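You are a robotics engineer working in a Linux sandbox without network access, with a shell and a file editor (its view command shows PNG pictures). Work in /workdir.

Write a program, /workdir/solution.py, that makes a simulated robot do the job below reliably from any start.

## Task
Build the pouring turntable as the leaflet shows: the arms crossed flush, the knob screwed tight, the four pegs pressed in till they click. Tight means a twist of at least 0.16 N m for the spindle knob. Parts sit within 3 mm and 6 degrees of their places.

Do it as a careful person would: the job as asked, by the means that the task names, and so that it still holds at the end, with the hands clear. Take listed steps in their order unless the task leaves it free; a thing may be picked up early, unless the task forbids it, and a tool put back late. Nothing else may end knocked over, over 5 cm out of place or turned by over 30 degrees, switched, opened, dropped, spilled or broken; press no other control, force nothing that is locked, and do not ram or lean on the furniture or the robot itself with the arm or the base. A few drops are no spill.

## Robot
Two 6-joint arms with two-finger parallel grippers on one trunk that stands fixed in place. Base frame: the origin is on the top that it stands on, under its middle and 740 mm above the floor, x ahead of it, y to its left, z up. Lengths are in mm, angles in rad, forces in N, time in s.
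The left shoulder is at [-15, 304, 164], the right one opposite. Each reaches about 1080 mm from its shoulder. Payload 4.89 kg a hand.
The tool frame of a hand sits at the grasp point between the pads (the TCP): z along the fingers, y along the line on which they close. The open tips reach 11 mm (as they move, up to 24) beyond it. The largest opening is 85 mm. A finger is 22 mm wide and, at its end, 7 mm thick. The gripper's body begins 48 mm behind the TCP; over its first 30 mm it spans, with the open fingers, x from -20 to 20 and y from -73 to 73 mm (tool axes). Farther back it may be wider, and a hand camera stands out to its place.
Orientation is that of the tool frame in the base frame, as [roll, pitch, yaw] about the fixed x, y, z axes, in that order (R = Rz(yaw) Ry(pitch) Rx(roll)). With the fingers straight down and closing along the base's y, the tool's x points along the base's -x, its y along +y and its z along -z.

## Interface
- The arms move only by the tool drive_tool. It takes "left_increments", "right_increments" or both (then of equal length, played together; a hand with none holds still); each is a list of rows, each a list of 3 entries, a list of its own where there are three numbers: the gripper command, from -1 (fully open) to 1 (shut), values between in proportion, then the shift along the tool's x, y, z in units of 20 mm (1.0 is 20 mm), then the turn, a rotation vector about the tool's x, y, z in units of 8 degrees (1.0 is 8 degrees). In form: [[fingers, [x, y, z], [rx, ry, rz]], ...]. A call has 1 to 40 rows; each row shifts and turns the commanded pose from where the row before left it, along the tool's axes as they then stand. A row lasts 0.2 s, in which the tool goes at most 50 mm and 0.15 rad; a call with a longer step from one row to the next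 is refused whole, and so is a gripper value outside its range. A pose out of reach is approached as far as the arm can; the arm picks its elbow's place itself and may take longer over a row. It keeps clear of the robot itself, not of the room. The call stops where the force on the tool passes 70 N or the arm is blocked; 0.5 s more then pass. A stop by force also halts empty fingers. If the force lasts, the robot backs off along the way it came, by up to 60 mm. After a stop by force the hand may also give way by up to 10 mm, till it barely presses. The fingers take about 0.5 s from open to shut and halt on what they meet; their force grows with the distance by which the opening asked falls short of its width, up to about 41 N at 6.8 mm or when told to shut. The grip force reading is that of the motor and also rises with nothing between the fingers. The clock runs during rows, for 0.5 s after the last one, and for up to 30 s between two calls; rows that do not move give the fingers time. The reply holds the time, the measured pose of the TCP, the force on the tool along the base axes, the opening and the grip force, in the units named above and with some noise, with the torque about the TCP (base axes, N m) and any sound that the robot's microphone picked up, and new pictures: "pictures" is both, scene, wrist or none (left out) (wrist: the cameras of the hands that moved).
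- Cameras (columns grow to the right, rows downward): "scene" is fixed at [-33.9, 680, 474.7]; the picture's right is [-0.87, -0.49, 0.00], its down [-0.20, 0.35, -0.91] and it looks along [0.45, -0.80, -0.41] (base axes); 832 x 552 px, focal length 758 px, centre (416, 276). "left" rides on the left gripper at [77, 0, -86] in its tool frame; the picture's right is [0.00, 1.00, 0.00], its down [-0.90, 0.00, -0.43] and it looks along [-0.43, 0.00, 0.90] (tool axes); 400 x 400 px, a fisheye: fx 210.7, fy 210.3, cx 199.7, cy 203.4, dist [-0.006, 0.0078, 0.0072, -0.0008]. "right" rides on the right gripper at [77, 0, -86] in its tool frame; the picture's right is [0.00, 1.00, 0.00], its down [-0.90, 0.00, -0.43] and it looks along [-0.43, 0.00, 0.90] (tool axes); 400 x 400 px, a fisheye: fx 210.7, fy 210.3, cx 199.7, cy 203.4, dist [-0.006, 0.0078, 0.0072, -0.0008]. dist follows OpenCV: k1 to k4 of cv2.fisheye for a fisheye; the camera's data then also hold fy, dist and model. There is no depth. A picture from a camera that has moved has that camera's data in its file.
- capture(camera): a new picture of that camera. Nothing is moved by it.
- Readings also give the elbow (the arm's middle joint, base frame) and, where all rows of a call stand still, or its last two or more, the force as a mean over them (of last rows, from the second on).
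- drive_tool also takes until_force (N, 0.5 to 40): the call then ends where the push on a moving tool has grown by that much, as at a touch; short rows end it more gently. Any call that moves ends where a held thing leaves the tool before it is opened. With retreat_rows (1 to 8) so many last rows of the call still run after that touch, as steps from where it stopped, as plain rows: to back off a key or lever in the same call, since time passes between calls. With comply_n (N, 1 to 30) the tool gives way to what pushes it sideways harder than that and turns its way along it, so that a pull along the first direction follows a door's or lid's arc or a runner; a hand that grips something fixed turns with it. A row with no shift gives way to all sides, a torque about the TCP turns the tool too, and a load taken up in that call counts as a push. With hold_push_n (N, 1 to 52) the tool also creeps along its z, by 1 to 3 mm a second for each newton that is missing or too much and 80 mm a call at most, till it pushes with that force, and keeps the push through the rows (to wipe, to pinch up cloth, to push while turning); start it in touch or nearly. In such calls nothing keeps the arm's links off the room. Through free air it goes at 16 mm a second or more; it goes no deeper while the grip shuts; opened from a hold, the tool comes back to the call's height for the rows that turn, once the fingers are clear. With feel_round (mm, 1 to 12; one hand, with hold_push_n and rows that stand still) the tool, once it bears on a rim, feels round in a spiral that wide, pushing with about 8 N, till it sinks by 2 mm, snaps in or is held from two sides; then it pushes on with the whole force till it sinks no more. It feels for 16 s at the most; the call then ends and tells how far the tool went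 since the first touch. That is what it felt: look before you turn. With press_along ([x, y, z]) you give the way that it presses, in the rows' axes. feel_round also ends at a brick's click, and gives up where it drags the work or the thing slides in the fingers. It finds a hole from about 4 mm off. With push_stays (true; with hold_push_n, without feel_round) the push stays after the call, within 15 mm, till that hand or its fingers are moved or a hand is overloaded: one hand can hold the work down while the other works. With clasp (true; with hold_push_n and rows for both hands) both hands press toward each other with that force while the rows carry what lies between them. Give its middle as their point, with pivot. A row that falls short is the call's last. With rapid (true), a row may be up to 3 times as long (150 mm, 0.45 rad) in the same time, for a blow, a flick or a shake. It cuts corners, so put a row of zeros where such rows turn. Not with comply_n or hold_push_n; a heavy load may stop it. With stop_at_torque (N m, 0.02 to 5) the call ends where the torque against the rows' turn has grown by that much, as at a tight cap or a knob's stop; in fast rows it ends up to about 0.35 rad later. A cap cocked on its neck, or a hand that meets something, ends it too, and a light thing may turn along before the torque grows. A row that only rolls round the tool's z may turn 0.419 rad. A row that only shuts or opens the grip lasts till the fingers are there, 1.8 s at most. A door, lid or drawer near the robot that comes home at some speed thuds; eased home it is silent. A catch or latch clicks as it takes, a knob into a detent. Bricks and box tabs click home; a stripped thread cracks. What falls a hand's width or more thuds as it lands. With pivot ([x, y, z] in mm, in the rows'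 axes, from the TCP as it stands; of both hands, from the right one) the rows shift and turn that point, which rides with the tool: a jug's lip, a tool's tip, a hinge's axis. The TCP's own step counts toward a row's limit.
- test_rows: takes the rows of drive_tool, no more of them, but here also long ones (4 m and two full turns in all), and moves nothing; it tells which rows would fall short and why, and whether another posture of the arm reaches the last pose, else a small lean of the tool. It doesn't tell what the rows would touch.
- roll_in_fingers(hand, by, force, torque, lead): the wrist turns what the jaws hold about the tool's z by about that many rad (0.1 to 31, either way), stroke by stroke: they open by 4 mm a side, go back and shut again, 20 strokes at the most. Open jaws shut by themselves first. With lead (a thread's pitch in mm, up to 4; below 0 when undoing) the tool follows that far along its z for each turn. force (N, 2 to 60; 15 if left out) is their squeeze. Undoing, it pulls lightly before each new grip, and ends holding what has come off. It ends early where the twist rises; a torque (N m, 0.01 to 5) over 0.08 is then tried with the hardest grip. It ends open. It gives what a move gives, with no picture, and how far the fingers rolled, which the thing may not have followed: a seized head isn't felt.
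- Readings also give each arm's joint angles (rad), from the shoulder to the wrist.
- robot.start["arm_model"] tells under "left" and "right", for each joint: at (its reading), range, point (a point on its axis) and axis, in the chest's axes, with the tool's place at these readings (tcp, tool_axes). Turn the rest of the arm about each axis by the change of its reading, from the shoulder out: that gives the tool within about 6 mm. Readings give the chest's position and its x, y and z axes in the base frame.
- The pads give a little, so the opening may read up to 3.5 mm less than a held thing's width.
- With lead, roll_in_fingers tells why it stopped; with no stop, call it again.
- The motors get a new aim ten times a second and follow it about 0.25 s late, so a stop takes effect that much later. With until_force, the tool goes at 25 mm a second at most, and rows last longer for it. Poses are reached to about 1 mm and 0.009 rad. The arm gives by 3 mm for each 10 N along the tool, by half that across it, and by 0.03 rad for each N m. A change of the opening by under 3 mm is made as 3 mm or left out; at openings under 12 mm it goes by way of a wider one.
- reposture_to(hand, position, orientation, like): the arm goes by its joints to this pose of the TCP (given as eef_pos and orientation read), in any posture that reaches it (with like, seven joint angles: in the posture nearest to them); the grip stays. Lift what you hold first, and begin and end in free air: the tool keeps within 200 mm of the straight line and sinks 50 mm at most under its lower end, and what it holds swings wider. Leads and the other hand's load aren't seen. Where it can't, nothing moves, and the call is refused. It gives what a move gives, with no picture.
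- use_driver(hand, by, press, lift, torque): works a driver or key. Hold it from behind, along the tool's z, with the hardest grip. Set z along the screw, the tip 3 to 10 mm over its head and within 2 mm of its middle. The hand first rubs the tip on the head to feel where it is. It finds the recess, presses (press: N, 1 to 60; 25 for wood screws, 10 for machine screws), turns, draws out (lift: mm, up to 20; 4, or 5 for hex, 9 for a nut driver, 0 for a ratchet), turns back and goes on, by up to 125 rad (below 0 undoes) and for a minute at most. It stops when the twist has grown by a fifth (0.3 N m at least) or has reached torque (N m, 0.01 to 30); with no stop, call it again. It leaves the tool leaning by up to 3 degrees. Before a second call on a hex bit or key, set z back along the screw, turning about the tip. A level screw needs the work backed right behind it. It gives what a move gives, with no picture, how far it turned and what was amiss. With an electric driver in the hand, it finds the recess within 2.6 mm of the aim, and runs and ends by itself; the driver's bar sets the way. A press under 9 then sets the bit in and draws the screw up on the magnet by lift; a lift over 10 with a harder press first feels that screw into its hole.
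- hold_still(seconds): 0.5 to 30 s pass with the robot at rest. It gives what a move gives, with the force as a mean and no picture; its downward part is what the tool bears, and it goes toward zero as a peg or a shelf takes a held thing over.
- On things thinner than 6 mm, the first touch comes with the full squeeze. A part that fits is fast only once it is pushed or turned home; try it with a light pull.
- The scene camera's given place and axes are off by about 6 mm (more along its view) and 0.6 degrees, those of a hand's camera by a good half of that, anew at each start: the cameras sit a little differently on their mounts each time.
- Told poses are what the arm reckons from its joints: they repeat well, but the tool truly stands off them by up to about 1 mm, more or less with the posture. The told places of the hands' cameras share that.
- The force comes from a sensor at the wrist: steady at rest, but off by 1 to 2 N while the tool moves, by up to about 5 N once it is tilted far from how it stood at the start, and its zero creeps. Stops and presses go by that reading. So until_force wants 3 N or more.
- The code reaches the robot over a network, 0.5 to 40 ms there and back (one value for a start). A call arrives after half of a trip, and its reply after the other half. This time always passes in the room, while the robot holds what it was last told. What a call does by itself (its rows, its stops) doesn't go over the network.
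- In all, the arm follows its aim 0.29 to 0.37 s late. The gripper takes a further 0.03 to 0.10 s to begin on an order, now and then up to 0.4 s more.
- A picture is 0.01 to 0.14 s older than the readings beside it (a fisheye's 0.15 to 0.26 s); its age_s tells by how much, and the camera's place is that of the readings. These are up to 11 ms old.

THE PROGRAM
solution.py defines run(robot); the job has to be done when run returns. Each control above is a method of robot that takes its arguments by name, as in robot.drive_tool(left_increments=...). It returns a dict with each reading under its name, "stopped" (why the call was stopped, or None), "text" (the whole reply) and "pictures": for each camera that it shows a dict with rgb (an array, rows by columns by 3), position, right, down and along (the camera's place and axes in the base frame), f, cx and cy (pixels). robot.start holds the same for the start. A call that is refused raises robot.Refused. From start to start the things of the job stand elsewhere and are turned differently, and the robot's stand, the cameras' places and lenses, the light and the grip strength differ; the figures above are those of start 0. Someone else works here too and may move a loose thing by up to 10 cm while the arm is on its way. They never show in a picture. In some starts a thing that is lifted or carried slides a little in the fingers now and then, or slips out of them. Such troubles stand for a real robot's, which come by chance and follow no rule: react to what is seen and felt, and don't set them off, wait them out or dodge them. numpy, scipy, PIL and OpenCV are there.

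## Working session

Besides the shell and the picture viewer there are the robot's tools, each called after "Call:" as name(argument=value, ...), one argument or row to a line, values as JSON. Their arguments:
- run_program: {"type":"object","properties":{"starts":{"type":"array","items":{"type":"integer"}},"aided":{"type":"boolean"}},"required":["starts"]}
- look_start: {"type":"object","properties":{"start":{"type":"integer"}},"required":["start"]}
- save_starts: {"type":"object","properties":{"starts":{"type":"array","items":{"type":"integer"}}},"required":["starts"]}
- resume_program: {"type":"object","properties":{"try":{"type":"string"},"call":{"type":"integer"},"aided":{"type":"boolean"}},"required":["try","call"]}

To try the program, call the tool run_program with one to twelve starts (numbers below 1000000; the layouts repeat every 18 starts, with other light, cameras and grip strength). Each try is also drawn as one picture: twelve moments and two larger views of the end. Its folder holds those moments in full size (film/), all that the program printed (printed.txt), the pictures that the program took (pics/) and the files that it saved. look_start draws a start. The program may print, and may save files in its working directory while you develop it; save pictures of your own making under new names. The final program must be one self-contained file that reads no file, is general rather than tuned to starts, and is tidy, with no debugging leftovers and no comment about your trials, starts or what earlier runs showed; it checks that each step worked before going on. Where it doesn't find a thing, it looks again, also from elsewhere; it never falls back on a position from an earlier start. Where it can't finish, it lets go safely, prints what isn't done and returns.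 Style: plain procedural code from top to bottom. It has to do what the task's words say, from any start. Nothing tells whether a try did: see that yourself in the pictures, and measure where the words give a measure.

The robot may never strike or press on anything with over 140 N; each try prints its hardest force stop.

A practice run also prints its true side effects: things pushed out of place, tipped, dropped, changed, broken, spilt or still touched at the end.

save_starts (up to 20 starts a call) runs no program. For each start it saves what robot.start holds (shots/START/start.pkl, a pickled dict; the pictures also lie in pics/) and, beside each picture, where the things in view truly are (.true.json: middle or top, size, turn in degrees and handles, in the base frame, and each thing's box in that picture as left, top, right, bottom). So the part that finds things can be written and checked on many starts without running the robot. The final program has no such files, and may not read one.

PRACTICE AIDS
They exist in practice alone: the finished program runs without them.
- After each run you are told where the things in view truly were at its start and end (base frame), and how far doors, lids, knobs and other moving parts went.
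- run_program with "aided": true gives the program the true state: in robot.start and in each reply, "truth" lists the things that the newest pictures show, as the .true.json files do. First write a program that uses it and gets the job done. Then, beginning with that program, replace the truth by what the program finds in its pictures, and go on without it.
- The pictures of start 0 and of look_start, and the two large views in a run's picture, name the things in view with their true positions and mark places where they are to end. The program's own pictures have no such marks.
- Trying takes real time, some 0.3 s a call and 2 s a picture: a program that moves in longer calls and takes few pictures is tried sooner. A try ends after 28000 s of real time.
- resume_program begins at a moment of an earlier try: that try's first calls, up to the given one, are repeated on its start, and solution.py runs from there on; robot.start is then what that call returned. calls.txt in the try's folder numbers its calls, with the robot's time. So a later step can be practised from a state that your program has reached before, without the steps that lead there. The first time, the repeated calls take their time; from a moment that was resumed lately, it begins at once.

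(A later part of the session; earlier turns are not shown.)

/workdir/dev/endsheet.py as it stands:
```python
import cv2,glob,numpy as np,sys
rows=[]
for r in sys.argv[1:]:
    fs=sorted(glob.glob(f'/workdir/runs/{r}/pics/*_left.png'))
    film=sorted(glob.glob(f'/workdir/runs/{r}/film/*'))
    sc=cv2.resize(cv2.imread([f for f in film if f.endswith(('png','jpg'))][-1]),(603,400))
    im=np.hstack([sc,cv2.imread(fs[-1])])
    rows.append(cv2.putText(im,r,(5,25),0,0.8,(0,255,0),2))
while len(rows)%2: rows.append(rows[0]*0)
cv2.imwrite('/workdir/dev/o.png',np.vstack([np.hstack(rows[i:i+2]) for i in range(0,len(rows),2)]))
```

Call:
run_program(
  starts=[124,125,126,127,128,129,130,131,132,133,134,135],
)

```text
start 124: the program ran to its end; ended at 712 s after 294 calls; force stops 0; side effects: none; picture: runs/060_start124/film.png
truly, at the start (base frame, mm): spindle foot middle [340.0, 30.0, 49.0], turned -37.0 degrees; ball bearing middle [234.0, -230.0, 10.0], turned 97.0 degrees; hub disc middle [251.0, -329.0, 12.0], turned 97.0 degrees; nylon collar middle [309.0, -221.0, 9.0], turned 97.0 degrees; black arm middle [325.0, 343.0, 12.0], turned -178.0 degrees; teal arm middle [328.0, 273.0, 12.0], turned -178.0 degrees; spindle knob middle [330.0, -319.0, 17.0], turned 97.0 degrees; canvas peg middle [381.0, -192.0, 24.0], turned 97.0 degrees; canvas peg middle [387.0, -242.0, 24.0], turned 97.0 degrees; canvas peg middle [393.0, -292.0, 24.0], turned 97.0 degrees; canvas peg middle [399.0, -341.0, 24.0], turned 97.0 degrees; turntable leaflet middle [593.0, 22.0, 133.0], turned -90.0 degrees; turntable parts tray middle [315.0, -276.0, 9.0], turned -83.0 degrees
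truly, at the end (base frame, mm): spindle foot middle [340.0, 30.0, 49.0], turned -37.0 degrees; ball bearing middle [340.0, 30.0, 40.0], turned 98.0 degrees; hub disc middle [340.0, 30.0, 54.0], turned 129.0 degrees; nylon collar middle [340.0, 30.0, 83.0], turned 99.0 degrees; black arm middle [340.0, 30.0, 70.0], turned 138.0 degrees; teal arm middle [340.0, 30.0, 70.0], turned -131.0 degrees; spindle knob middle [340.0, 30.0, 101.0], turned 151.0 degrees; canvas peg middle [265.0, -55.0, 84.0], turned 55.0 degrees; canvas peg middle [256.0, 105.0, 85.0], turned -59.0 degrees; canvas peg middle [424.0, -44.0, 84.0], turned 146.0 degrees; canvas peg middle [414.0, 114.0, 84.0], turned -123.0 degrees; turntable arms tray middle [327.0, 308.0, 6.0], turned -88.0 degrees; yellow t-shirt middle [265.0, 605.0, 22.0], its own corners (two of the hem, then the upper outer ends) [[315.0, 629.0, 3.0], [261.0, 599.0, 2.0], [232.0, 667.0, 1.0], [309.0, 490.0, 1.0]], the middle of its top edge [219.0, 570.0, 2.0], 22% lying open; turntable leaflet middle [593.0, 22.0, 133.0], turned -90.0 degrees

start 125: the program ran to its end; ended at 573 s after 228 calls; force stops 0; side effects: none; picture: runs/060_start125/film.png
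truly, at the start (base frame, mm): spindle foot middle [239.0, -35.0, 49.0], turned -28.0 degrees; ball bearing middle [199.0, -245.0, 10.0], turned 97.0 degrees; hub disc middle [215.0, -344.0, 12.0], turned 97.0 degrees; nylon collar middle [273.0, -236.0, 9.0], turned 97.0 degrees; black arm middle [333.0, 304.0, 12.0], turned 176.0 degrees; teal arm middle [327.0, 234.0, 12.0], turned 176.0 degrees; spindle knob middle [295.0, -334.0, 17.0], turned 97.0 degrees; canvas peg middle [346.0, -208.0, 24.0], turned 97.0 degrees; canvas peg middle [351.0, -257.0, 24.0], turned 97.0 degrees; canvas peg middle [357.0, -307.0, 24.0], turned 97.0 degrees; canvas peg middle [363.0, -357.0, 24.0], turned 97.0 degrees; turntable leaflet middle [584.0, -85.0, 133.0], turned -92.0 degrees; turntable parts tray middle [280.0, -291.0, 9.0], turned -83.0 degrees; dial tray middle [517.0, -15.0, 665.0], turned -90.0 degrees; clock movement middle [404.0, -15.0, 671.0], turned -90.0 degrees; clock parts tray middle [517.0, -285.0, 648.0], turned -90.0 degrees
truly, at the end (base frame, mm): spindle foot middle [238.0, -34.0, 49.0], turned -29.0 degrees; hub disc middle [238.0, -34.0, 54.0], turned 125.0 degrees; nylon collar middle [238.0, -34.0, 83.0], turned 97.0 degrees; black arm middle [239.0, -34.0, 70.0], turned 136.0 degrees; teal arm middle [238.0, -34.0, 70.0], turned -134.0 degrees; spindle knob middle [238.0, -34.0, 101.0], turned 151.0 degrees; canvas peg middle [320.0, -112.0, 85.0], turned 144.0 degrees; canvas peg middle [316.0, 47.0, 84.0], turned -127.0 degrees; canvas peg middle [158.0, 44.0, 85.0], turned -62.0 degrees; canvas peg middle [160.0, -115.0, 84.0], turned 53.0 degrees; turntable arms tray middle [330.0, 269.0, 6.0], turned -94.0 degrees; yellow t-shirt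 middle [265.0, 555.0, 22.0], its own corners (two of the hem, then the upper outer ends) [[315.0, 579.0, 3.0], [261.0, 549.0, 2.0], [232.0, 617.0, 1.0], [309.0, 440.0, 1.0]], the middle of its top edge [219.0, 520.0, 2.0], 22% lying open

start 126: the program ran to its end; ended at 598 s after 237 calls; force stops 0; side effects: none; picture: runs/060_start126/film.png
truly, at the start (base frame, mm): spindle foot middle [331.0, -23.0, 49.0], turned -2.0 degrees; ball bearing middle [194.0, -270.0, 10.0], turned 89.0 degrees; hub disc middle [198.0, -370.0, 12.0], turned 89.0 degrees; nylon collar middle [269.0, -272.0, 9.0], turned 89.0 degrees; black arm middle [323.0, 261.0, 12.0], turned 175.0 degrees; teal arm middle [316.0, 192.0, 12.0], turned 175.0 degrees; spindle knob middle [278.0, -372.0, 17.0], turned 89.0 degrees; canvas peg middle [345.0, -253.0, 24.0], turned 89.0 degrees; canvas peg middle [344.0, -303.0, 24.0], turned 89.0 degrees; canvas peg middle [343.0, -353.0, 24.0], turned 89.0 degrees; canvas peg middle [342.0, -403.0, 24.0], turned 89.0 degrees; turntable leaflet middle [596.0, -11.0, 133.0], turned -92.0 degrees; turntable parts tray middle [268.0, -327.0, 9.0], turned -91.0 degrees; clock movement middle [404.0, -15.0, 671.0], turned -90.0 degrees; hour marker middle [407.0, -207.0, 650.0], turned 90.0 degrees; hour marker middle [457.0, -207.0, 650.0], turned 90.0 degrees
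truly, at the end (base frame, mm): spindle foot middle [331.0, -22.0, 49.0], turned -2.0 degrees; hub disc middle [331.0, -22.0, 54.0], turned 119.0 degrees; nylon collar middle [331.0, -22.0, 83.0], turned 90.0 degrees; black arm middle [331.0, -22.0, 70.0], turned 135.0 degrees; teal arm middle [331.0, -22.0, 70.0], turned -135.0 degrees; spindle knob middle [331.0, -22.0, 101.0], turned -12.0 degrees; canvas peg middle [252.0, 57.0, 85.0], turned -70.0 degrees; canvas peg middle [410.0, 57.0, 84.0], turned -136.0 degrees; canvas peg middle [251.0, -102.0, 84.0], turned 44.0 degrees; canvas peg middle [411.0, -102.0, 85.0], turned 134.0 degrees; turntable arms tray middle [319.0, 227.0, 6.0], turned -95.0 degrees; yellow t-shirt middle [265.0, 555.0, 22.0], its own corners (two of the hem, then the upper outer ends) [[315.0, 579.0, 3.0], [261.0, 549.0, 2.0], [232.0, 617.0, 1.0], [309.0, 440.0, 1.0]], the middle of its top edge [219.0, 520.0, 2.0], 22% lying open; turntable leaflet middle [596.0, -11.0, 133.0], turned -92.0 degrees

start 127: the program ran to its end; ended at 591 s after 227 calls; force stops 0; side effects: none; picture: runs/060_start127/film.png
truly, at the start (base frame, mm): spindle foot middle [305.0, 100.0, 49.0], turned 12.0 degrees; ball bearing middle [239.0, -173.0, 10.0], turned 92.0 degrees; hub disc middle [248.0, -273.0, 12.0], turned 92.0 degrees; nylon collar middle [314.0, -171.0, 9.0], turned 92.0 degrees; black arm middle [310.0, 365.0, 12.0], turned 171.0 degrees; teal arm middle [300.0, 296.0, 12.0], turned 171.0 degrees; spindle knob middle [328.0, -270.0, 17.0], turned 92.0 degrees; canvas peg middle [389.0, -148.0, 24.0], turned 92.0 degrees; canvas peg middle [390.0, -198.0, 24.0], turned 92.0 degrees; canvas peg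 middle [392.0, -248.0, 24.0], turned 92.0 degrees; canvas peg middle [393.0, -298.0, 24.0], turned 92.0 degrees; turntable leaflet middle [594.0, 77.0, 133.0], turned -89.0 degrees; turntable parts tray middle [316.0, -226.0, 9.0], turned -88.0 degrees; turntable arms tray middle [305.0, 331.0, 6.0], turned -99.0 degrees
truly, at the end (base frame, mm): spindle foot middle [304.0, 101.0, 49.0], turned 12.0 degrees; ball bearing middle [305.0, 101.0, 40.0], turned 92.0 degrees; hub disc middle [305.0, 101.0, 54.0], turned 87.0 degrees; nylon collar middle [304.0, 101.0, 83.0], turned 92.0 degrees; black arm middle [305.0, 101.0, 70.0], turned 136.0 degrees; teal arm middle [304.0, 101.0, 70.0], turned -135.0 degrees; spindle knob middle [304.0, 101.0, 101.0], turned 146.0 degrees; canvas peg middle [385.0, 23.0, 84.0], turned 141.0 degrees; canvas peg middle [383.0, 181.0, 84.0], turned -132.0 degrees; canvas peg middle [224.0, 179.0, 85.0], turned -42.0 degrees; canvas peg middle [225.0, 21.0, 84.0], turned 48.0 degrees; turntable arms tray middle [305.0, 331.0, 6.0], turned -99.0 degrees; turntable leaflet middle [594.0, 77.0, 133.0], turned -89.0 degrees; yellow t-shirt middle [265.0, 655.0, 22.0], its own corners (two of the hem, then the upper outer ends) [[315.0, 679.0, 3.0], [261.0, 649.0, 2.0], [232.0, 717.0, 1.0], [309.0, 540.0, 1.0]], the middle of its top edge [219.0, 620.0, 2.0], 22% lying open

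start 128: the program ran to its end; ended at 557 s after 218 calls; force stops 0; side effects: none; picture: runs/060_start128/film.png
truly, at the start (base frame, mm): spindle foot middle [303.0, 28.0, 49.0], turned -121.0 degrees; ball bearing middle [203.0, -259.0, 10.0], turned 106.0 degrees; hub disc middle [235.0, -354.0, 12.0], turned 106.0 degrees; nylon collar middle [275.0, -238.0, 9.0], turned 106.0 degrees; black arm middle [328.0, 343.0, 12.0], turned -176.0 degrees; teal arm middle [333.0, 274.0, 12.0], turned -176.0 degrees; spindle knob middle [312.0, -332.0, 17.0], turned 106.0 degrees; canvas peg middle [342.0, -199.0, 24.0], turned 106.0 degrees; canvas peg middle [356.0, -247.0, 24.0], turned 106.0 degrees; canvas peg middle [369.0, -295.0, 24.0], turned 106.0 degrees; canvas peg middle [383.0, -343.0, 24.0], turned 106.0 degrees; turntable leaflet middle [571.0, -21.0, 133.0], turned -88.0 degrees; turntable parts tray middle [290.0, -291.0, 9.0], turned -74.0 degrees
truly, at the end (base frame, mm): spindle foot middle [303.0, 29.0, 49.0], turned -121.0 degrees; ball bearing middle [303.0, 29.0, 40.0], turned 112.0 degrees; hub disc middle [304.0, 29.0, 54.0], turned 119.0 degrees; nylon collar middle [303.0, 29.0, 83.0], turned 115.0 degrees; black arm middle [304.0, 29.0, 70.0], turned 138.0 degrees; teal arm middle [303.0, 29.0, 70.0], turned -132.0 degrees; spindle knob middle [303.0, 29.0, 101.0], turned 158.0 degrees; canvas peg middle [227.0, -55.0, 85.0], turned 63.0 degrees; canvas peg middle [220.0, 104.0, 85.0], turned -52.0 degrees; canvas peg middle [379.0, 112.0, 84.0], turned -117.0 degrees; canvas peg middle [387.0, -47.0, 85.0], turned 154.0 degrees; turntable arms tray middle [331.0, 308.0, 6.0], turned -86.0 degrees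; turntable leaflet middle [571.0, -21.0, 133.0], turned -88.0 degrees

start 129: the program ran to its end; ended at 612 s after 231 calls; force stops 0; side effects: none; picture: runs/060_start129/film.png
truly, at the start (base frame, mm): spindle foot middle [334.0, 1.0, 49.0], turned 102.0 degrees; ball bearing middle [219.0, -233.0, 10.0], turned 98.0 degrees; hub disc middle [238.0, -332.0, 12.0], turned 98.0 degrees; nylon collar middle [293.0, -223.0, 9.0], turned 98.0 degrees; black arm middle [314.0, 307.0, 12.0], turned -179.0 degrees; teal arm middle [315.0, 237.0, 12.0], turned -179.0 degrees; spindle knob middle [317.0, -320.0, 17.0], turned 98.0 degrees; canvas peg middle [364.0, -192.0, 24.0], turned 98.0 degrees; canvas peg middle [372.0, -241.0, 24.0], turned 98.0 degrees; canvas peg middle [379.0, -291.0, 24.0], turned 98.0 degrees; canvas peg middle [386.0, -340.0, 24.0], turned 98.0 degrees; turntable leaflet middle [580.0, 52.0, 133.0], turned -89.0 degrees; turntable parts tray middle [301.0, -277.0, 9.0], turned -82.0 degrees; turntable arms tray middle [314.0, 272.0, 6.0], turned -89.0 degrees
truly, at the end (base frame, mm): spindle foot middle [333.0, 2.0, 49.0], turned 102.0 degrees; hub disc middle [334.0, 3.0, 54.0], turned 112.0 degrees; black arm middle [333.0, 2.0, 70.0], turned 137.0 degrees; teal arm middle [333.0, 2.0, 70.0], turned -133.0 degrees; spindle knob middle [333.0, 2.0, 101.0], turned 154.0 degrees; canvas peg middle [256.0, -81.0, 84.0], turned -133.0 degrees; canvas peg middle [416.0, -74.0, 84.0], turned 146.0 degrees; canvas peg middle [409.0, 84.0, 84.0], turned -124.0 degrees; canvas peg middle [251.0, 78.0, 84.0], turned -60.0 degrees; turntable arms tray middle [314.0, 272.0, 6.0], turned -89.0 degrees;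 yellow t-shirt middle [265.0, 605.0, 22.0], its own corners (two of the hem, then the upper outer ends) [[315.0, 629.0, 3.0], [261.0, 599.0, 2.0], [232.0, 667.0, 1.0], [309.0, 490.0, 1.0]], the middle of its top edge [219.0, 570.0, 2.0], 22% lying open; turntable leaflet middle [580.0, 52.0, 133.0], turned -89.0 degrees

start 130: the program ran to its end; ended at 668 s after 275 calls; force stops 0; side effects: none; picture: runs/060_start130/film.png
truly, at the start (base frame, mm): spindle foot middle [230.0, 65.0, 49.0], turned -74.0 degrees; ball bearing middle [211.0, -194.0, 10.0], turned 94.0 degrees; hub disc middle [224.0, -293.0, 12.0], turned 94.0 degrees; nylon collar middle [286.0, -188.0, 9.0], turned 94.0 degrees; black arm middle [313.0, 349.0, 12.0], turned -168.0 degrees; teal arm middle [328.0, 281.0, 12.0], turned -168.0 degrees; spindle knob middle [304.0, -287.0, 17.0], turned 94.0 degrees; canvas peg middle [360.0, -162.0, 24.0], turned 94.0 degrees; canvas peg middle [363.0, -212.0, 24.0], turned 94.0 degrees; canvas peg middle [367.0, -262.0, 24.0], turned 94.0 degrees; canvas peg middle [371.0, -312.0, 24.0], turned 94.0 degrees; turntable leaflet middle [560.0, -45.0, 133.0], turned -87.0 degrees; turntable parts tray middle [290.0, -243.0, 9.0], turned -86.0 degrees; turntable arms tray middle [320.0, 315.0, 6.0], turned -78.0 degrees
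truly, at the end (base frame, mm): spindle foot middle [229.0, 66.0, 49.0], turned -74.0 degrees; ball bearing middle [229.0, 66.0, 40.0], turned 94.0 degrees; hub disc middle [230.0, 66.0, 54.0], turned 117.0 degrees; nylon collar middle [229.0, 66.0, 83.0], turned 113.0 degrees; black arm middle [230.0, 66.0, 70.0], turned 135.0 degrees; teal arm middle [229.0, 66.0, 70.0], turned -135.0 degrees; spindle knob middle [229.0, 66.0, 101.0], turned 150.0 degrees; canvas peg middle [150.0, -14.0, 84.0], turned 50.0 degrees; canvas peg middle [310.0, -13.0, 84.0], turned 140.0 degrees; canvas peg middle [308.0, 146.0, 84.0], turned -130.0 degrees; canvas peg middle [150.0, 145.0, 84.0], turned -65.0 degrees; turntable arms tray middle [320.0, 315.0, 6.0], turned -78.0 degrees; yellow t-shirt middle [265.0, 605.0, 22.0], its own corners (two of the hem, then the upper outer ends) [[315.0, 629.0, 3.0], [261.0, 599.0, 2.0], [232.0, 667.0, 1.0], [309.0, 490.0, 1.0]], the middle of its top edge [219.0, 570.0, 2.0], 22% lying open

start 131: the program ran to its end; ended at 587 s after 230 calls; force stops 0; side effects: none; picture: runs/060_start131/film.png
truly, at the start (base frame, mm): spindle foot middle [264.0, 54.0, 49.0], turned 91.0 degrees; ball bearing middle [212.0, -247.0, 10.0], turned 104.0 degrees; hub disc middle [241.0, -342.0, 12.0], turned 104.0 degrees; nylon collar middle [284.0, -228.0, 9.0], turned 104.0 degrees; black arm middle [333.0, 338.0, 12.0], turned 174.0 degrees; teal arm middle [325.0, 268.0, 12.0], turned 174.0 degrees; spindle knob middle [319.0, -323.0, 17.0], turned 104.0 degrees; canvas peg middle [352.0, -190.0, 24.0], turned 104.0 degrees; canvas peg middle [365.0, -239.0, 24.0], turned 104.0 degrees; canvas peg middle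 [377.0, -287.0, 24.0], turned 104.0 degrees; canvas peg middle [389.0, -336.0, 24.0], turned 104.0 degrees; turntable leaflet middle [591.0, -31.0, 133.0], turned -88.0 degrees; turntable parts tray middle [298.0, -281.0, 9.0], turned -76.0 degrees; turntable arms tray middle [329.0, 303.0, 6.0], turned -96.0 degrees
truly, at the end (base frame, mm): spindle foot middle [264.0, 55.0, 49.0], turned 91.0 degrees; hub disc middle [264.0, 55.0, 54.0], turned 120.0 degrees; black arm middle [264.0, 55.0, 70.0], turned 137.0 degrees; teal arm middle [264.0, 54.0, 70.0], turned -133.0 degrees; spindle knob middle [264.0, 55.0, 101.0], turned 159.0 degrees; canvas peg middle [347.0, -22.0, 85.0], turned 152.0 degrees; canvas peg middle [187.0, -28.0, 85.0], turned 60.0 degrees; canvas peg middle [182.0, 131.0, 85.0], turned -54.0 degrees; canvas peg middle [341.0, 137.0, 84.0], turned -122.0 degrees; turntable arms tray middle [329.0, 303.0, 6.0], turned -96.0 degrees

start 132: the program ran to its end; ended at 562 s after 219 calls; force stops 0; side effects: none; picture: runs/060_start132/film.png
truly, at the start (base frame, mm): spindle foot middle [284.0, 13.0, 49.0], turned -23.0 degrees; ball bearing middle [231.0, -241.0, 10.0], turned 103.0 degrees; hub disc middle [259.0, -337.0, 12.0], turned 103.0 degrees; nylon collar middle [304.0, -224.0, 9.0], turned 103.0 degrees; black arm middle [274.0, 274.0, 12.0], turned -178.0 degrees; teal arm middle [277.0, 205.0, 12.0], turned -178.0 degrees; spindle knob middle [336.0, -319.0, 17.0], turned 103.0 degrees; canvas peg middle [373.0, -188.0, 24.0], turned 103.0 degrees; canvas peg middle [384.0, -237.0, 24.0], turned 103.0 degrees; canvas peg middle [395.0, -285.0, 24.0], turned 103.0 degrees; canvas peg middle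 [407.0, -334.0, 24.0], turned 103.0 degrees; turntable leaflet middle [586.0, 46.0, 133.0], turned -90.0 degrees; turntable parts tray middle [317.0, -278.0, 9.0], turned -77.0 degrees; turntable arms tray middle [275.0, 239.0, 6.0], turned -88.0 degrees
truly, at the end (base frame, mm): spindle foot middle [284.0, 13.0, 49.0], turned -23.0 degrees; ball bearing middle [284.0, 14.0, 40.0], turned 114.0 degrees; hub disc middle [284.0, 14.0, 54.0], turned 118.0 degrees; nylon collar middle [284.0, 13.0, 83.0], turned 113.0 degrees; black arm middle [285.0, 13.0, 70.0], turned 137.0 degrees; teal arm middle [284.0, 13.0, 70.0], turned -134.0 degrees; spindle knob middle [284.0, 13.0, 101.0], turned 155.0 degrees; canvas peg middle [362.0, 95.0, 85.0], turned -121.0 degrees; canvas peg middle [367.0, -64.0, 84.0], turned 148.0 degrees; canvas peg middle [202.0, 90.0, 85.0], turned -58.0 degrees; canvas peg middle [207.0, -69.0, 84.0], turned 60.0 degrees; turntable arms tray middle [275.0, 239.0, 6.0], turned -88.0 degrees; turntable leaflet middle [586.0, 46.0, 133.0], turned -90.0 degrees

start 133: the program ran to its end; ended at 580 s after 231 calls; force stops 0; side effects: none; picture: runs/060_start133/film.png
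truly, at the start (base frame, mm): spindle foot middle [242.0, 58.0, 49.0], turned -122.0 degrees; ball bearing middle [228.0, -211.0, 10.0], turned 91.0 degrees; hub disc middle [235.0, -311.0, 12.0], turned 91.0 degrees; nylon collar middle [303.0, -210.0, 9.0], turned 91.0 degrees; black arm middle [318.0, 328.0, 12.0], turned -176.0 degrees; teal arm middle [323.0, 258.0, 12.0], turned -176.0 degrees; spindle knob middle [315.0, -310.0, 17.0], turned 91.0 degrees; canvas peg middle [378.0, -188.0, 24.0], turned 91.0 degrees; canvas peg middle [379.0, -238.0, 24.0], turned 91.0 degrees; canvas peg middle [380.0, -288.0, 24.0], turned 91.0 degrees; canvas peg middle [381.0, -338.0, 24.0], turned 91.0 degrees; turntable leaflet middle [594.0, 22.0, 133.0], turned -90.0 degrees; turntable parts tray middle [304.0, -265.0, 9.0], turned -89.0 degrees; clock parts tray middle [517.0, -235.0, 648.0], turned -90.0 degrees; turntable arms tray middle [321.0, 293.0, 6.0], turned -86.0 degrees
truly, at the end (base frame, mm): spindle foot middle [242.0, 58.0, 49.0], turned -122.0 degrees; hub disc middle [242.0, 59.0, 54.0], turned 112.0 degrees; nylon collar middle [242.0, 58.0, 83.0], turned 93.0 degrees; black arm middle [242.0, 58.0, 70.0], turned 136.0 degrees; teal arm middle [242.0, 58.0, 70.0], turned -134.0 degrees; spindle knob middle [242.0, 58.0, 101.0], turned 150.0 degrees; canvas peg middle [323.0, -20.0, 84.0], turned 138.0 degrees; canvas peg middle [161.0, 136.0, 85.0], turned -56.0 degrees; canvas peg middle [319.0, 139.0, 84.0], turned -121.0 degrees; canvas peg middle [164.0, -23.0, 84.0], turned 48.0 degrees; turntable arms tray middle [321.0, 293.0, 6.0], turned -86.0 degrees; yellow t-shirt middle [265.0, 605.0, 22.0], its own corners (two of the hem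, then the upper outer ends) [[315.0, 629.0, 3.0], [261.0, 599.0, 2.0], [232.0, 667.0, 1.0], [309.0, 490.0, 1.0]], the middle of its top edge [219.0, 570.0, 2.0], 22% lying open; turntable leaflet middle [594.0, 22.0, 133.0], turned -90.0 degrees

start 134: the program ran to its end; ended at 555 s after 215 calls; force stops 0; side effects: none; picture: runs/060_start134/film.png
truly, at the start (base frame, mm): spindle foot middle [239.0, 12.0, 49.0], turned 144.0 degrees; ball bearing middle [200.0, -208.0, 10.0], turned 95.0 degrees; hub disc middle [214.0, -307.0, 12.0], turned 95.0 degrees; nylon collar middle [274.0, -201.0, 9.0], turned 95.0 degrees; black arm middle [327.0, 368.0, 12.0], turned 177.0 degrees; teal arm middle [322.0, 299.0, 12.0], turned 177.0 degrees; spindle knob middle [294.0, -300.0, 17.0], turned 95.0 degrees; canvas peg middle [347.0, -174.0, 24.0], turned 95.0 degrees; canvas peg middle [352.0, -224.0, 24.0], turned 95.0 degrees; canvas peg middle [357.0, -274.0, 24.0], turned 95.0 degrees; canvas peg middle [361.0, -324.0, 24.0], turned 95.0 degrees; turntable leaflet middle [542.0, -6.0, 133.0], turned -92.0 degrees; turntable parts tray middle [280.0, -256.0, 9.0], turned -85.0 degrees; turntable arms tray middle [325.0, 334.0, 6.0], turned -93.0 degrees; dial tray middle [517.0, 35.0, 665.0], turned -90.0 degrees; clock movement middle [404.0, 35.0, 671.0], turned -90.0 degrees
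truly, at the end (base frame, mm): spindle foot middle [238.0, 13.0, 49.0], turned 144.0 degrees; hub disc middle [239.0, 13.0, 54.0], turned 124.0 degrees; black arm middle [239.0, 13.0, 70.0], turned 135.0 degrees; teal arm middle [239.0, 12.0, 70.0], turned -135.0 degrees; spindle knob middle [238.0, 13.0, 101.0], turned 150.0 degrees; canvas peg middle [160.0, -68.0, 84.0], turned 52.0 degrees; canvas peg middle [159.0, 91.0, 84.0], turned -64.0 degrees; canvas peg middle [318.0, 92.0, 84.0], turned -129.0 degrees; canvas peg middle [319.0, -67.0, 84.0], turned 141.0 degrees; turntable arms tray middle [325.0, 334.0, 6.0], turned -93.0 degrees; yellow t-shirt middle [265.0, 605.0, 22.0], its own corners (two of the hem, then the upper outer ends) [[315.0, 629.0, 3.0], [261.0, 599.0, 2.0], [232.0, 667.0, 1.0], [309.0, 490.0, 1.0]], the middle of its top edge [219.0, 570.0, 2.0], 22% lying open; turntable leaflet middle [542.0, -6.0, 133.0], turned -92.0 degrees

start 135: the program ran to its end; ended at 637 s after 239 calls; force stops 0; side effects: none; picture: runs/060_start135/film.png
truly, at the start (base frame, mm): spindle foot middle [273.0, 5.0, 49.0], turned -160.0 degrees; ball bearing middle [211.0, -197.0, 10.0], turned 90.0 degrees; hub disc middle [216.0, -297.0, 12.0], turned 90.0 degrees; nylon collar middle [286.0, -197.0, 9.0], turned 90.0 degrees; black arm middle [273.0, 270.0, 12.0], turned -178.0 degrees; teal arm middle [276.0, 200.0, 12.0], turned -178.0 degrees; spindle knob middle [296.0, -297.0, 17.0], turned 90.0 degrees; canvas peg middle [361.0, -177.0, 24.0], turned 90.0 degrees; canvas peg middle [361.0, -227.0, 24.0], turned 90.0 degrees; canvas peg middle [361.0, -277.0, 24.0], turned 90.0 degrees; canvas peg middle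 [361.0, -327.0, 24.0], turned 90.0 degrees; turntable leaflet middle [576.0, 40.0, 133.0], turned -95.0 degrees; turntable parts tray middle [286.0, -252.0, 9.0], turned -90.0 degrees; turntable arms tray middle [275.0, 235.0, 6.0], turned -88.0 degrees
truly, at the end (base frame, mm): spindle foot middle [213.0, 26.0, 49.0], turned -161.0 degrees; ball bearing middle [213.0, 26.0, 40.0], turned 89.0 degrees; hub disc middle [214.0, 26.0, 54.0], turned 118.0 degrees; nylon collar middle [213.0, 26.0, 83.0], turned 65.0 degrees; black arm middle [214.0, 26.0, 70.0], turned 136.0 degrees; teal arm middle [213.0, 26.0, 70.0], turned -134.0 degrees; spindle knob middle [213.0, 26.0, 101.0], turned -18.0 degrees; canvas peg middle [291.0, 107.0, 85.0], turned -135.0 degrees; canvas peg middle [133.0, 104.0, 85.0], turned -59.0 degrees; canvas peg middle [135.0, -55.0, 84.0], turned 46.0 degrees; canvas peg middle [295.0, -52.0, 84.0], turned 136.0 degrees; turntable arms tray middle [275.0, 235.0, 6.0], turned -88.0 degrees; turntable leaflet middle [576.0, 40.0, 133.0], turned -95.0 degrees
```

```bash
cd /workdir; cat runs/060_start*/printed.txt | head; python3 dev/endsheet.py $(ls -d runs/060_start* | xargs -n1 basename); for s in 124 125 126 127 128 129 130 131 132 133 134 135; do echo $s pics $(ls runs/060_start$s/pics/*.png | wc -l) roll $(grep -c roll_in runs/060_start$s/calls.txt) tests $(grep -c test_rows runs/060_start$s/calls.txt); done; cat runs/060_start124/pics/$(ls runs/060_start124/pics | grep json | sed -n 20p)
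```

```text
124 pics 85 roll 4 tests 19
125 pics 74 roll 4 tests 14
126 pics 75 roll 4 tests 14
127 pics 72 roll 4 tests 15
128 pics 70 roll 4 tests 14
129 pics 74 roll 4 tests 14
130 pics 91 roll 4 tests 18
131 pics 70 roll 4 tests 15
132 pics 70 roll 4 tests 14
133 pics 71 roll 4 tests 15
134 pics 67 roll 4 tests 14
135 pics 83 roll 4 tests 14
{"position": [340.2, 107.0, 198.8], "right": [1.0, 0.0016, 0.002], "down": [0.0005, -0.9004, 0.4351], "along": [0.0025, -0.4351, -0.9004], "f": 210.7, "cx": 199.7, "cy": 203.4, "fy": 210.3, "dist": [-0.006, 0.0078, 0.0072, -0.0008], "model": "fisheye", "age_s": 0.241}
```

View /workdir/dev/o.png

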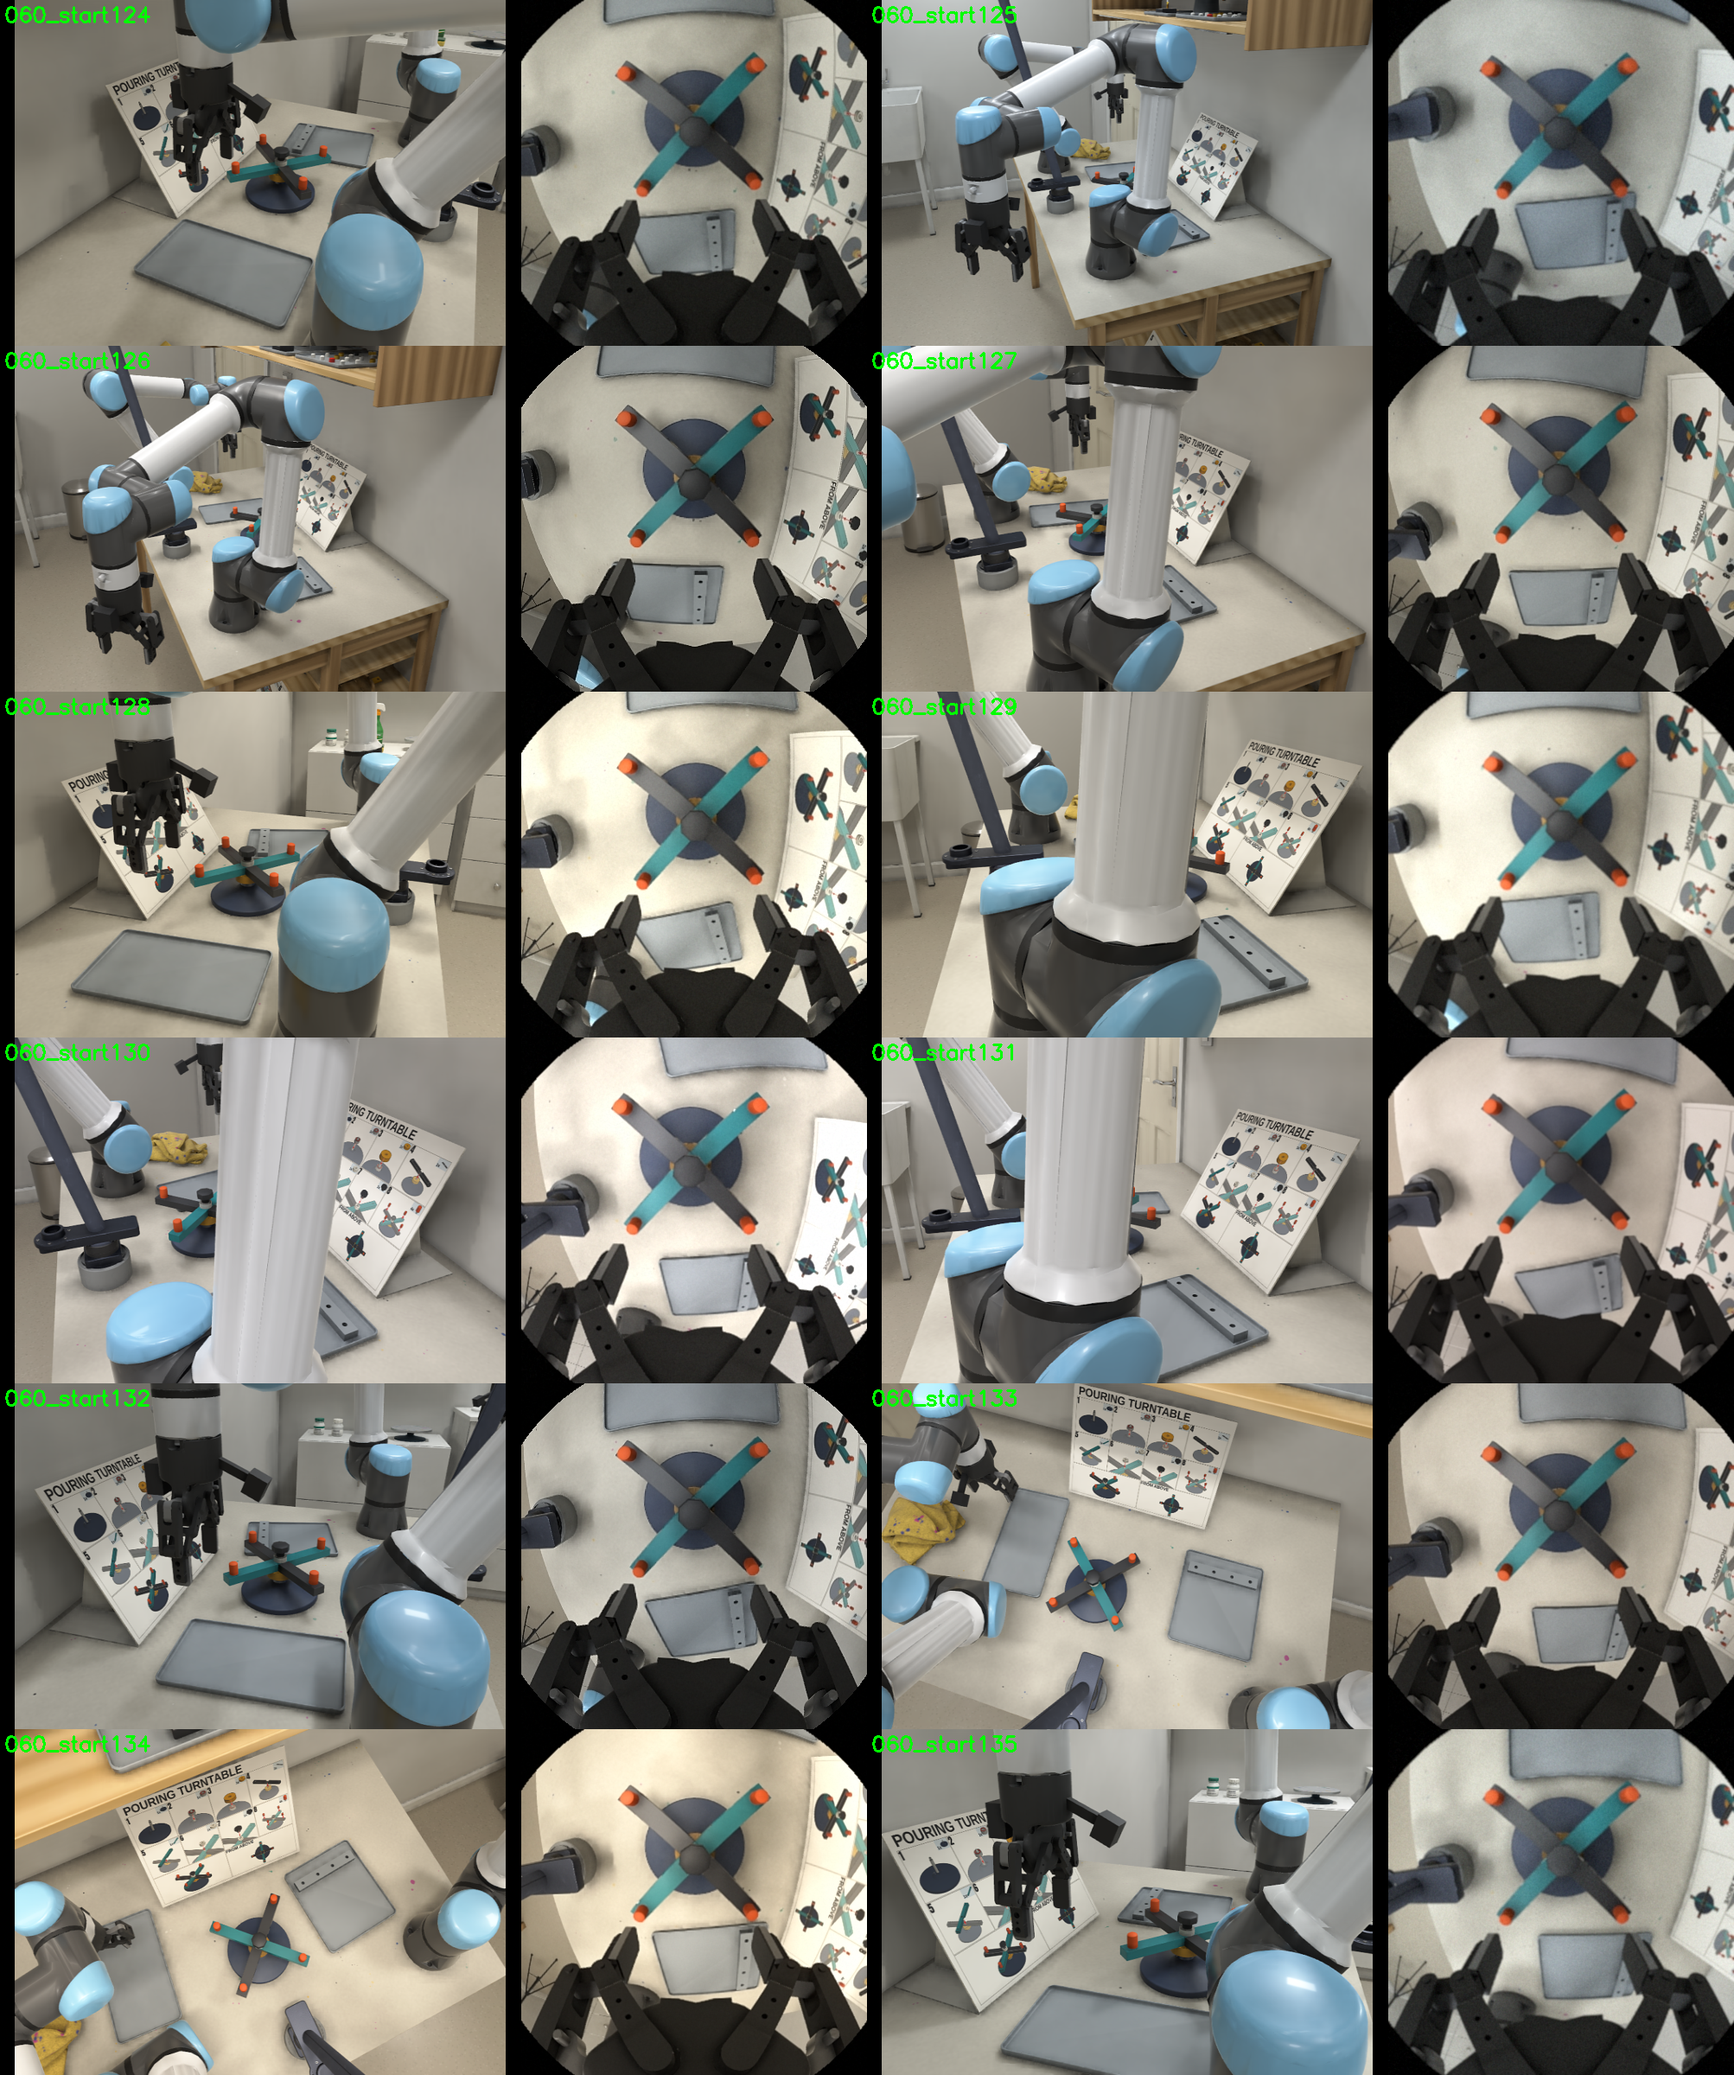

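```bash
cd /workdir && cat > dev/allpics.py <<'E'
import sys,glob,cv2,numpy as np,json,os
run=sys.argv[1]; lo=int(sys.argv[2]); hi=int(sys.argv[3]); out=sys.argv[4]
fs=[f for f in sorted(glob.glob(f'runs/{run}/pics/*_left.png')) if lo<=int(os.path.basename(f)[:3])<=hi]
ims=[]
for f in fs:
    im=cv2.resize(cv2.imread(f)[:330],(200,165),interpolation=cv2.INTER_AREA); cv2.putText(im,os.path.basename(f)[:3],(2,14),0,0.5,(0,255,0),1); ims.append(im)
while len(ims)%9: ims.append(ims[0]*0)
cv2.imwrite(out,np.vstack([np.hstack(ims[i:i+9]) for i in range(0,len(ims),9)]))
E
python3 dev/allpics.py 060_start124 14 999 dev/o1.png; python3 dev/allpics.py 060_start130 14 999 dev/o2.png; python3 dev/allpics.py 060_start135 0 70 dev/o3.png
```

```text
(no output)
```

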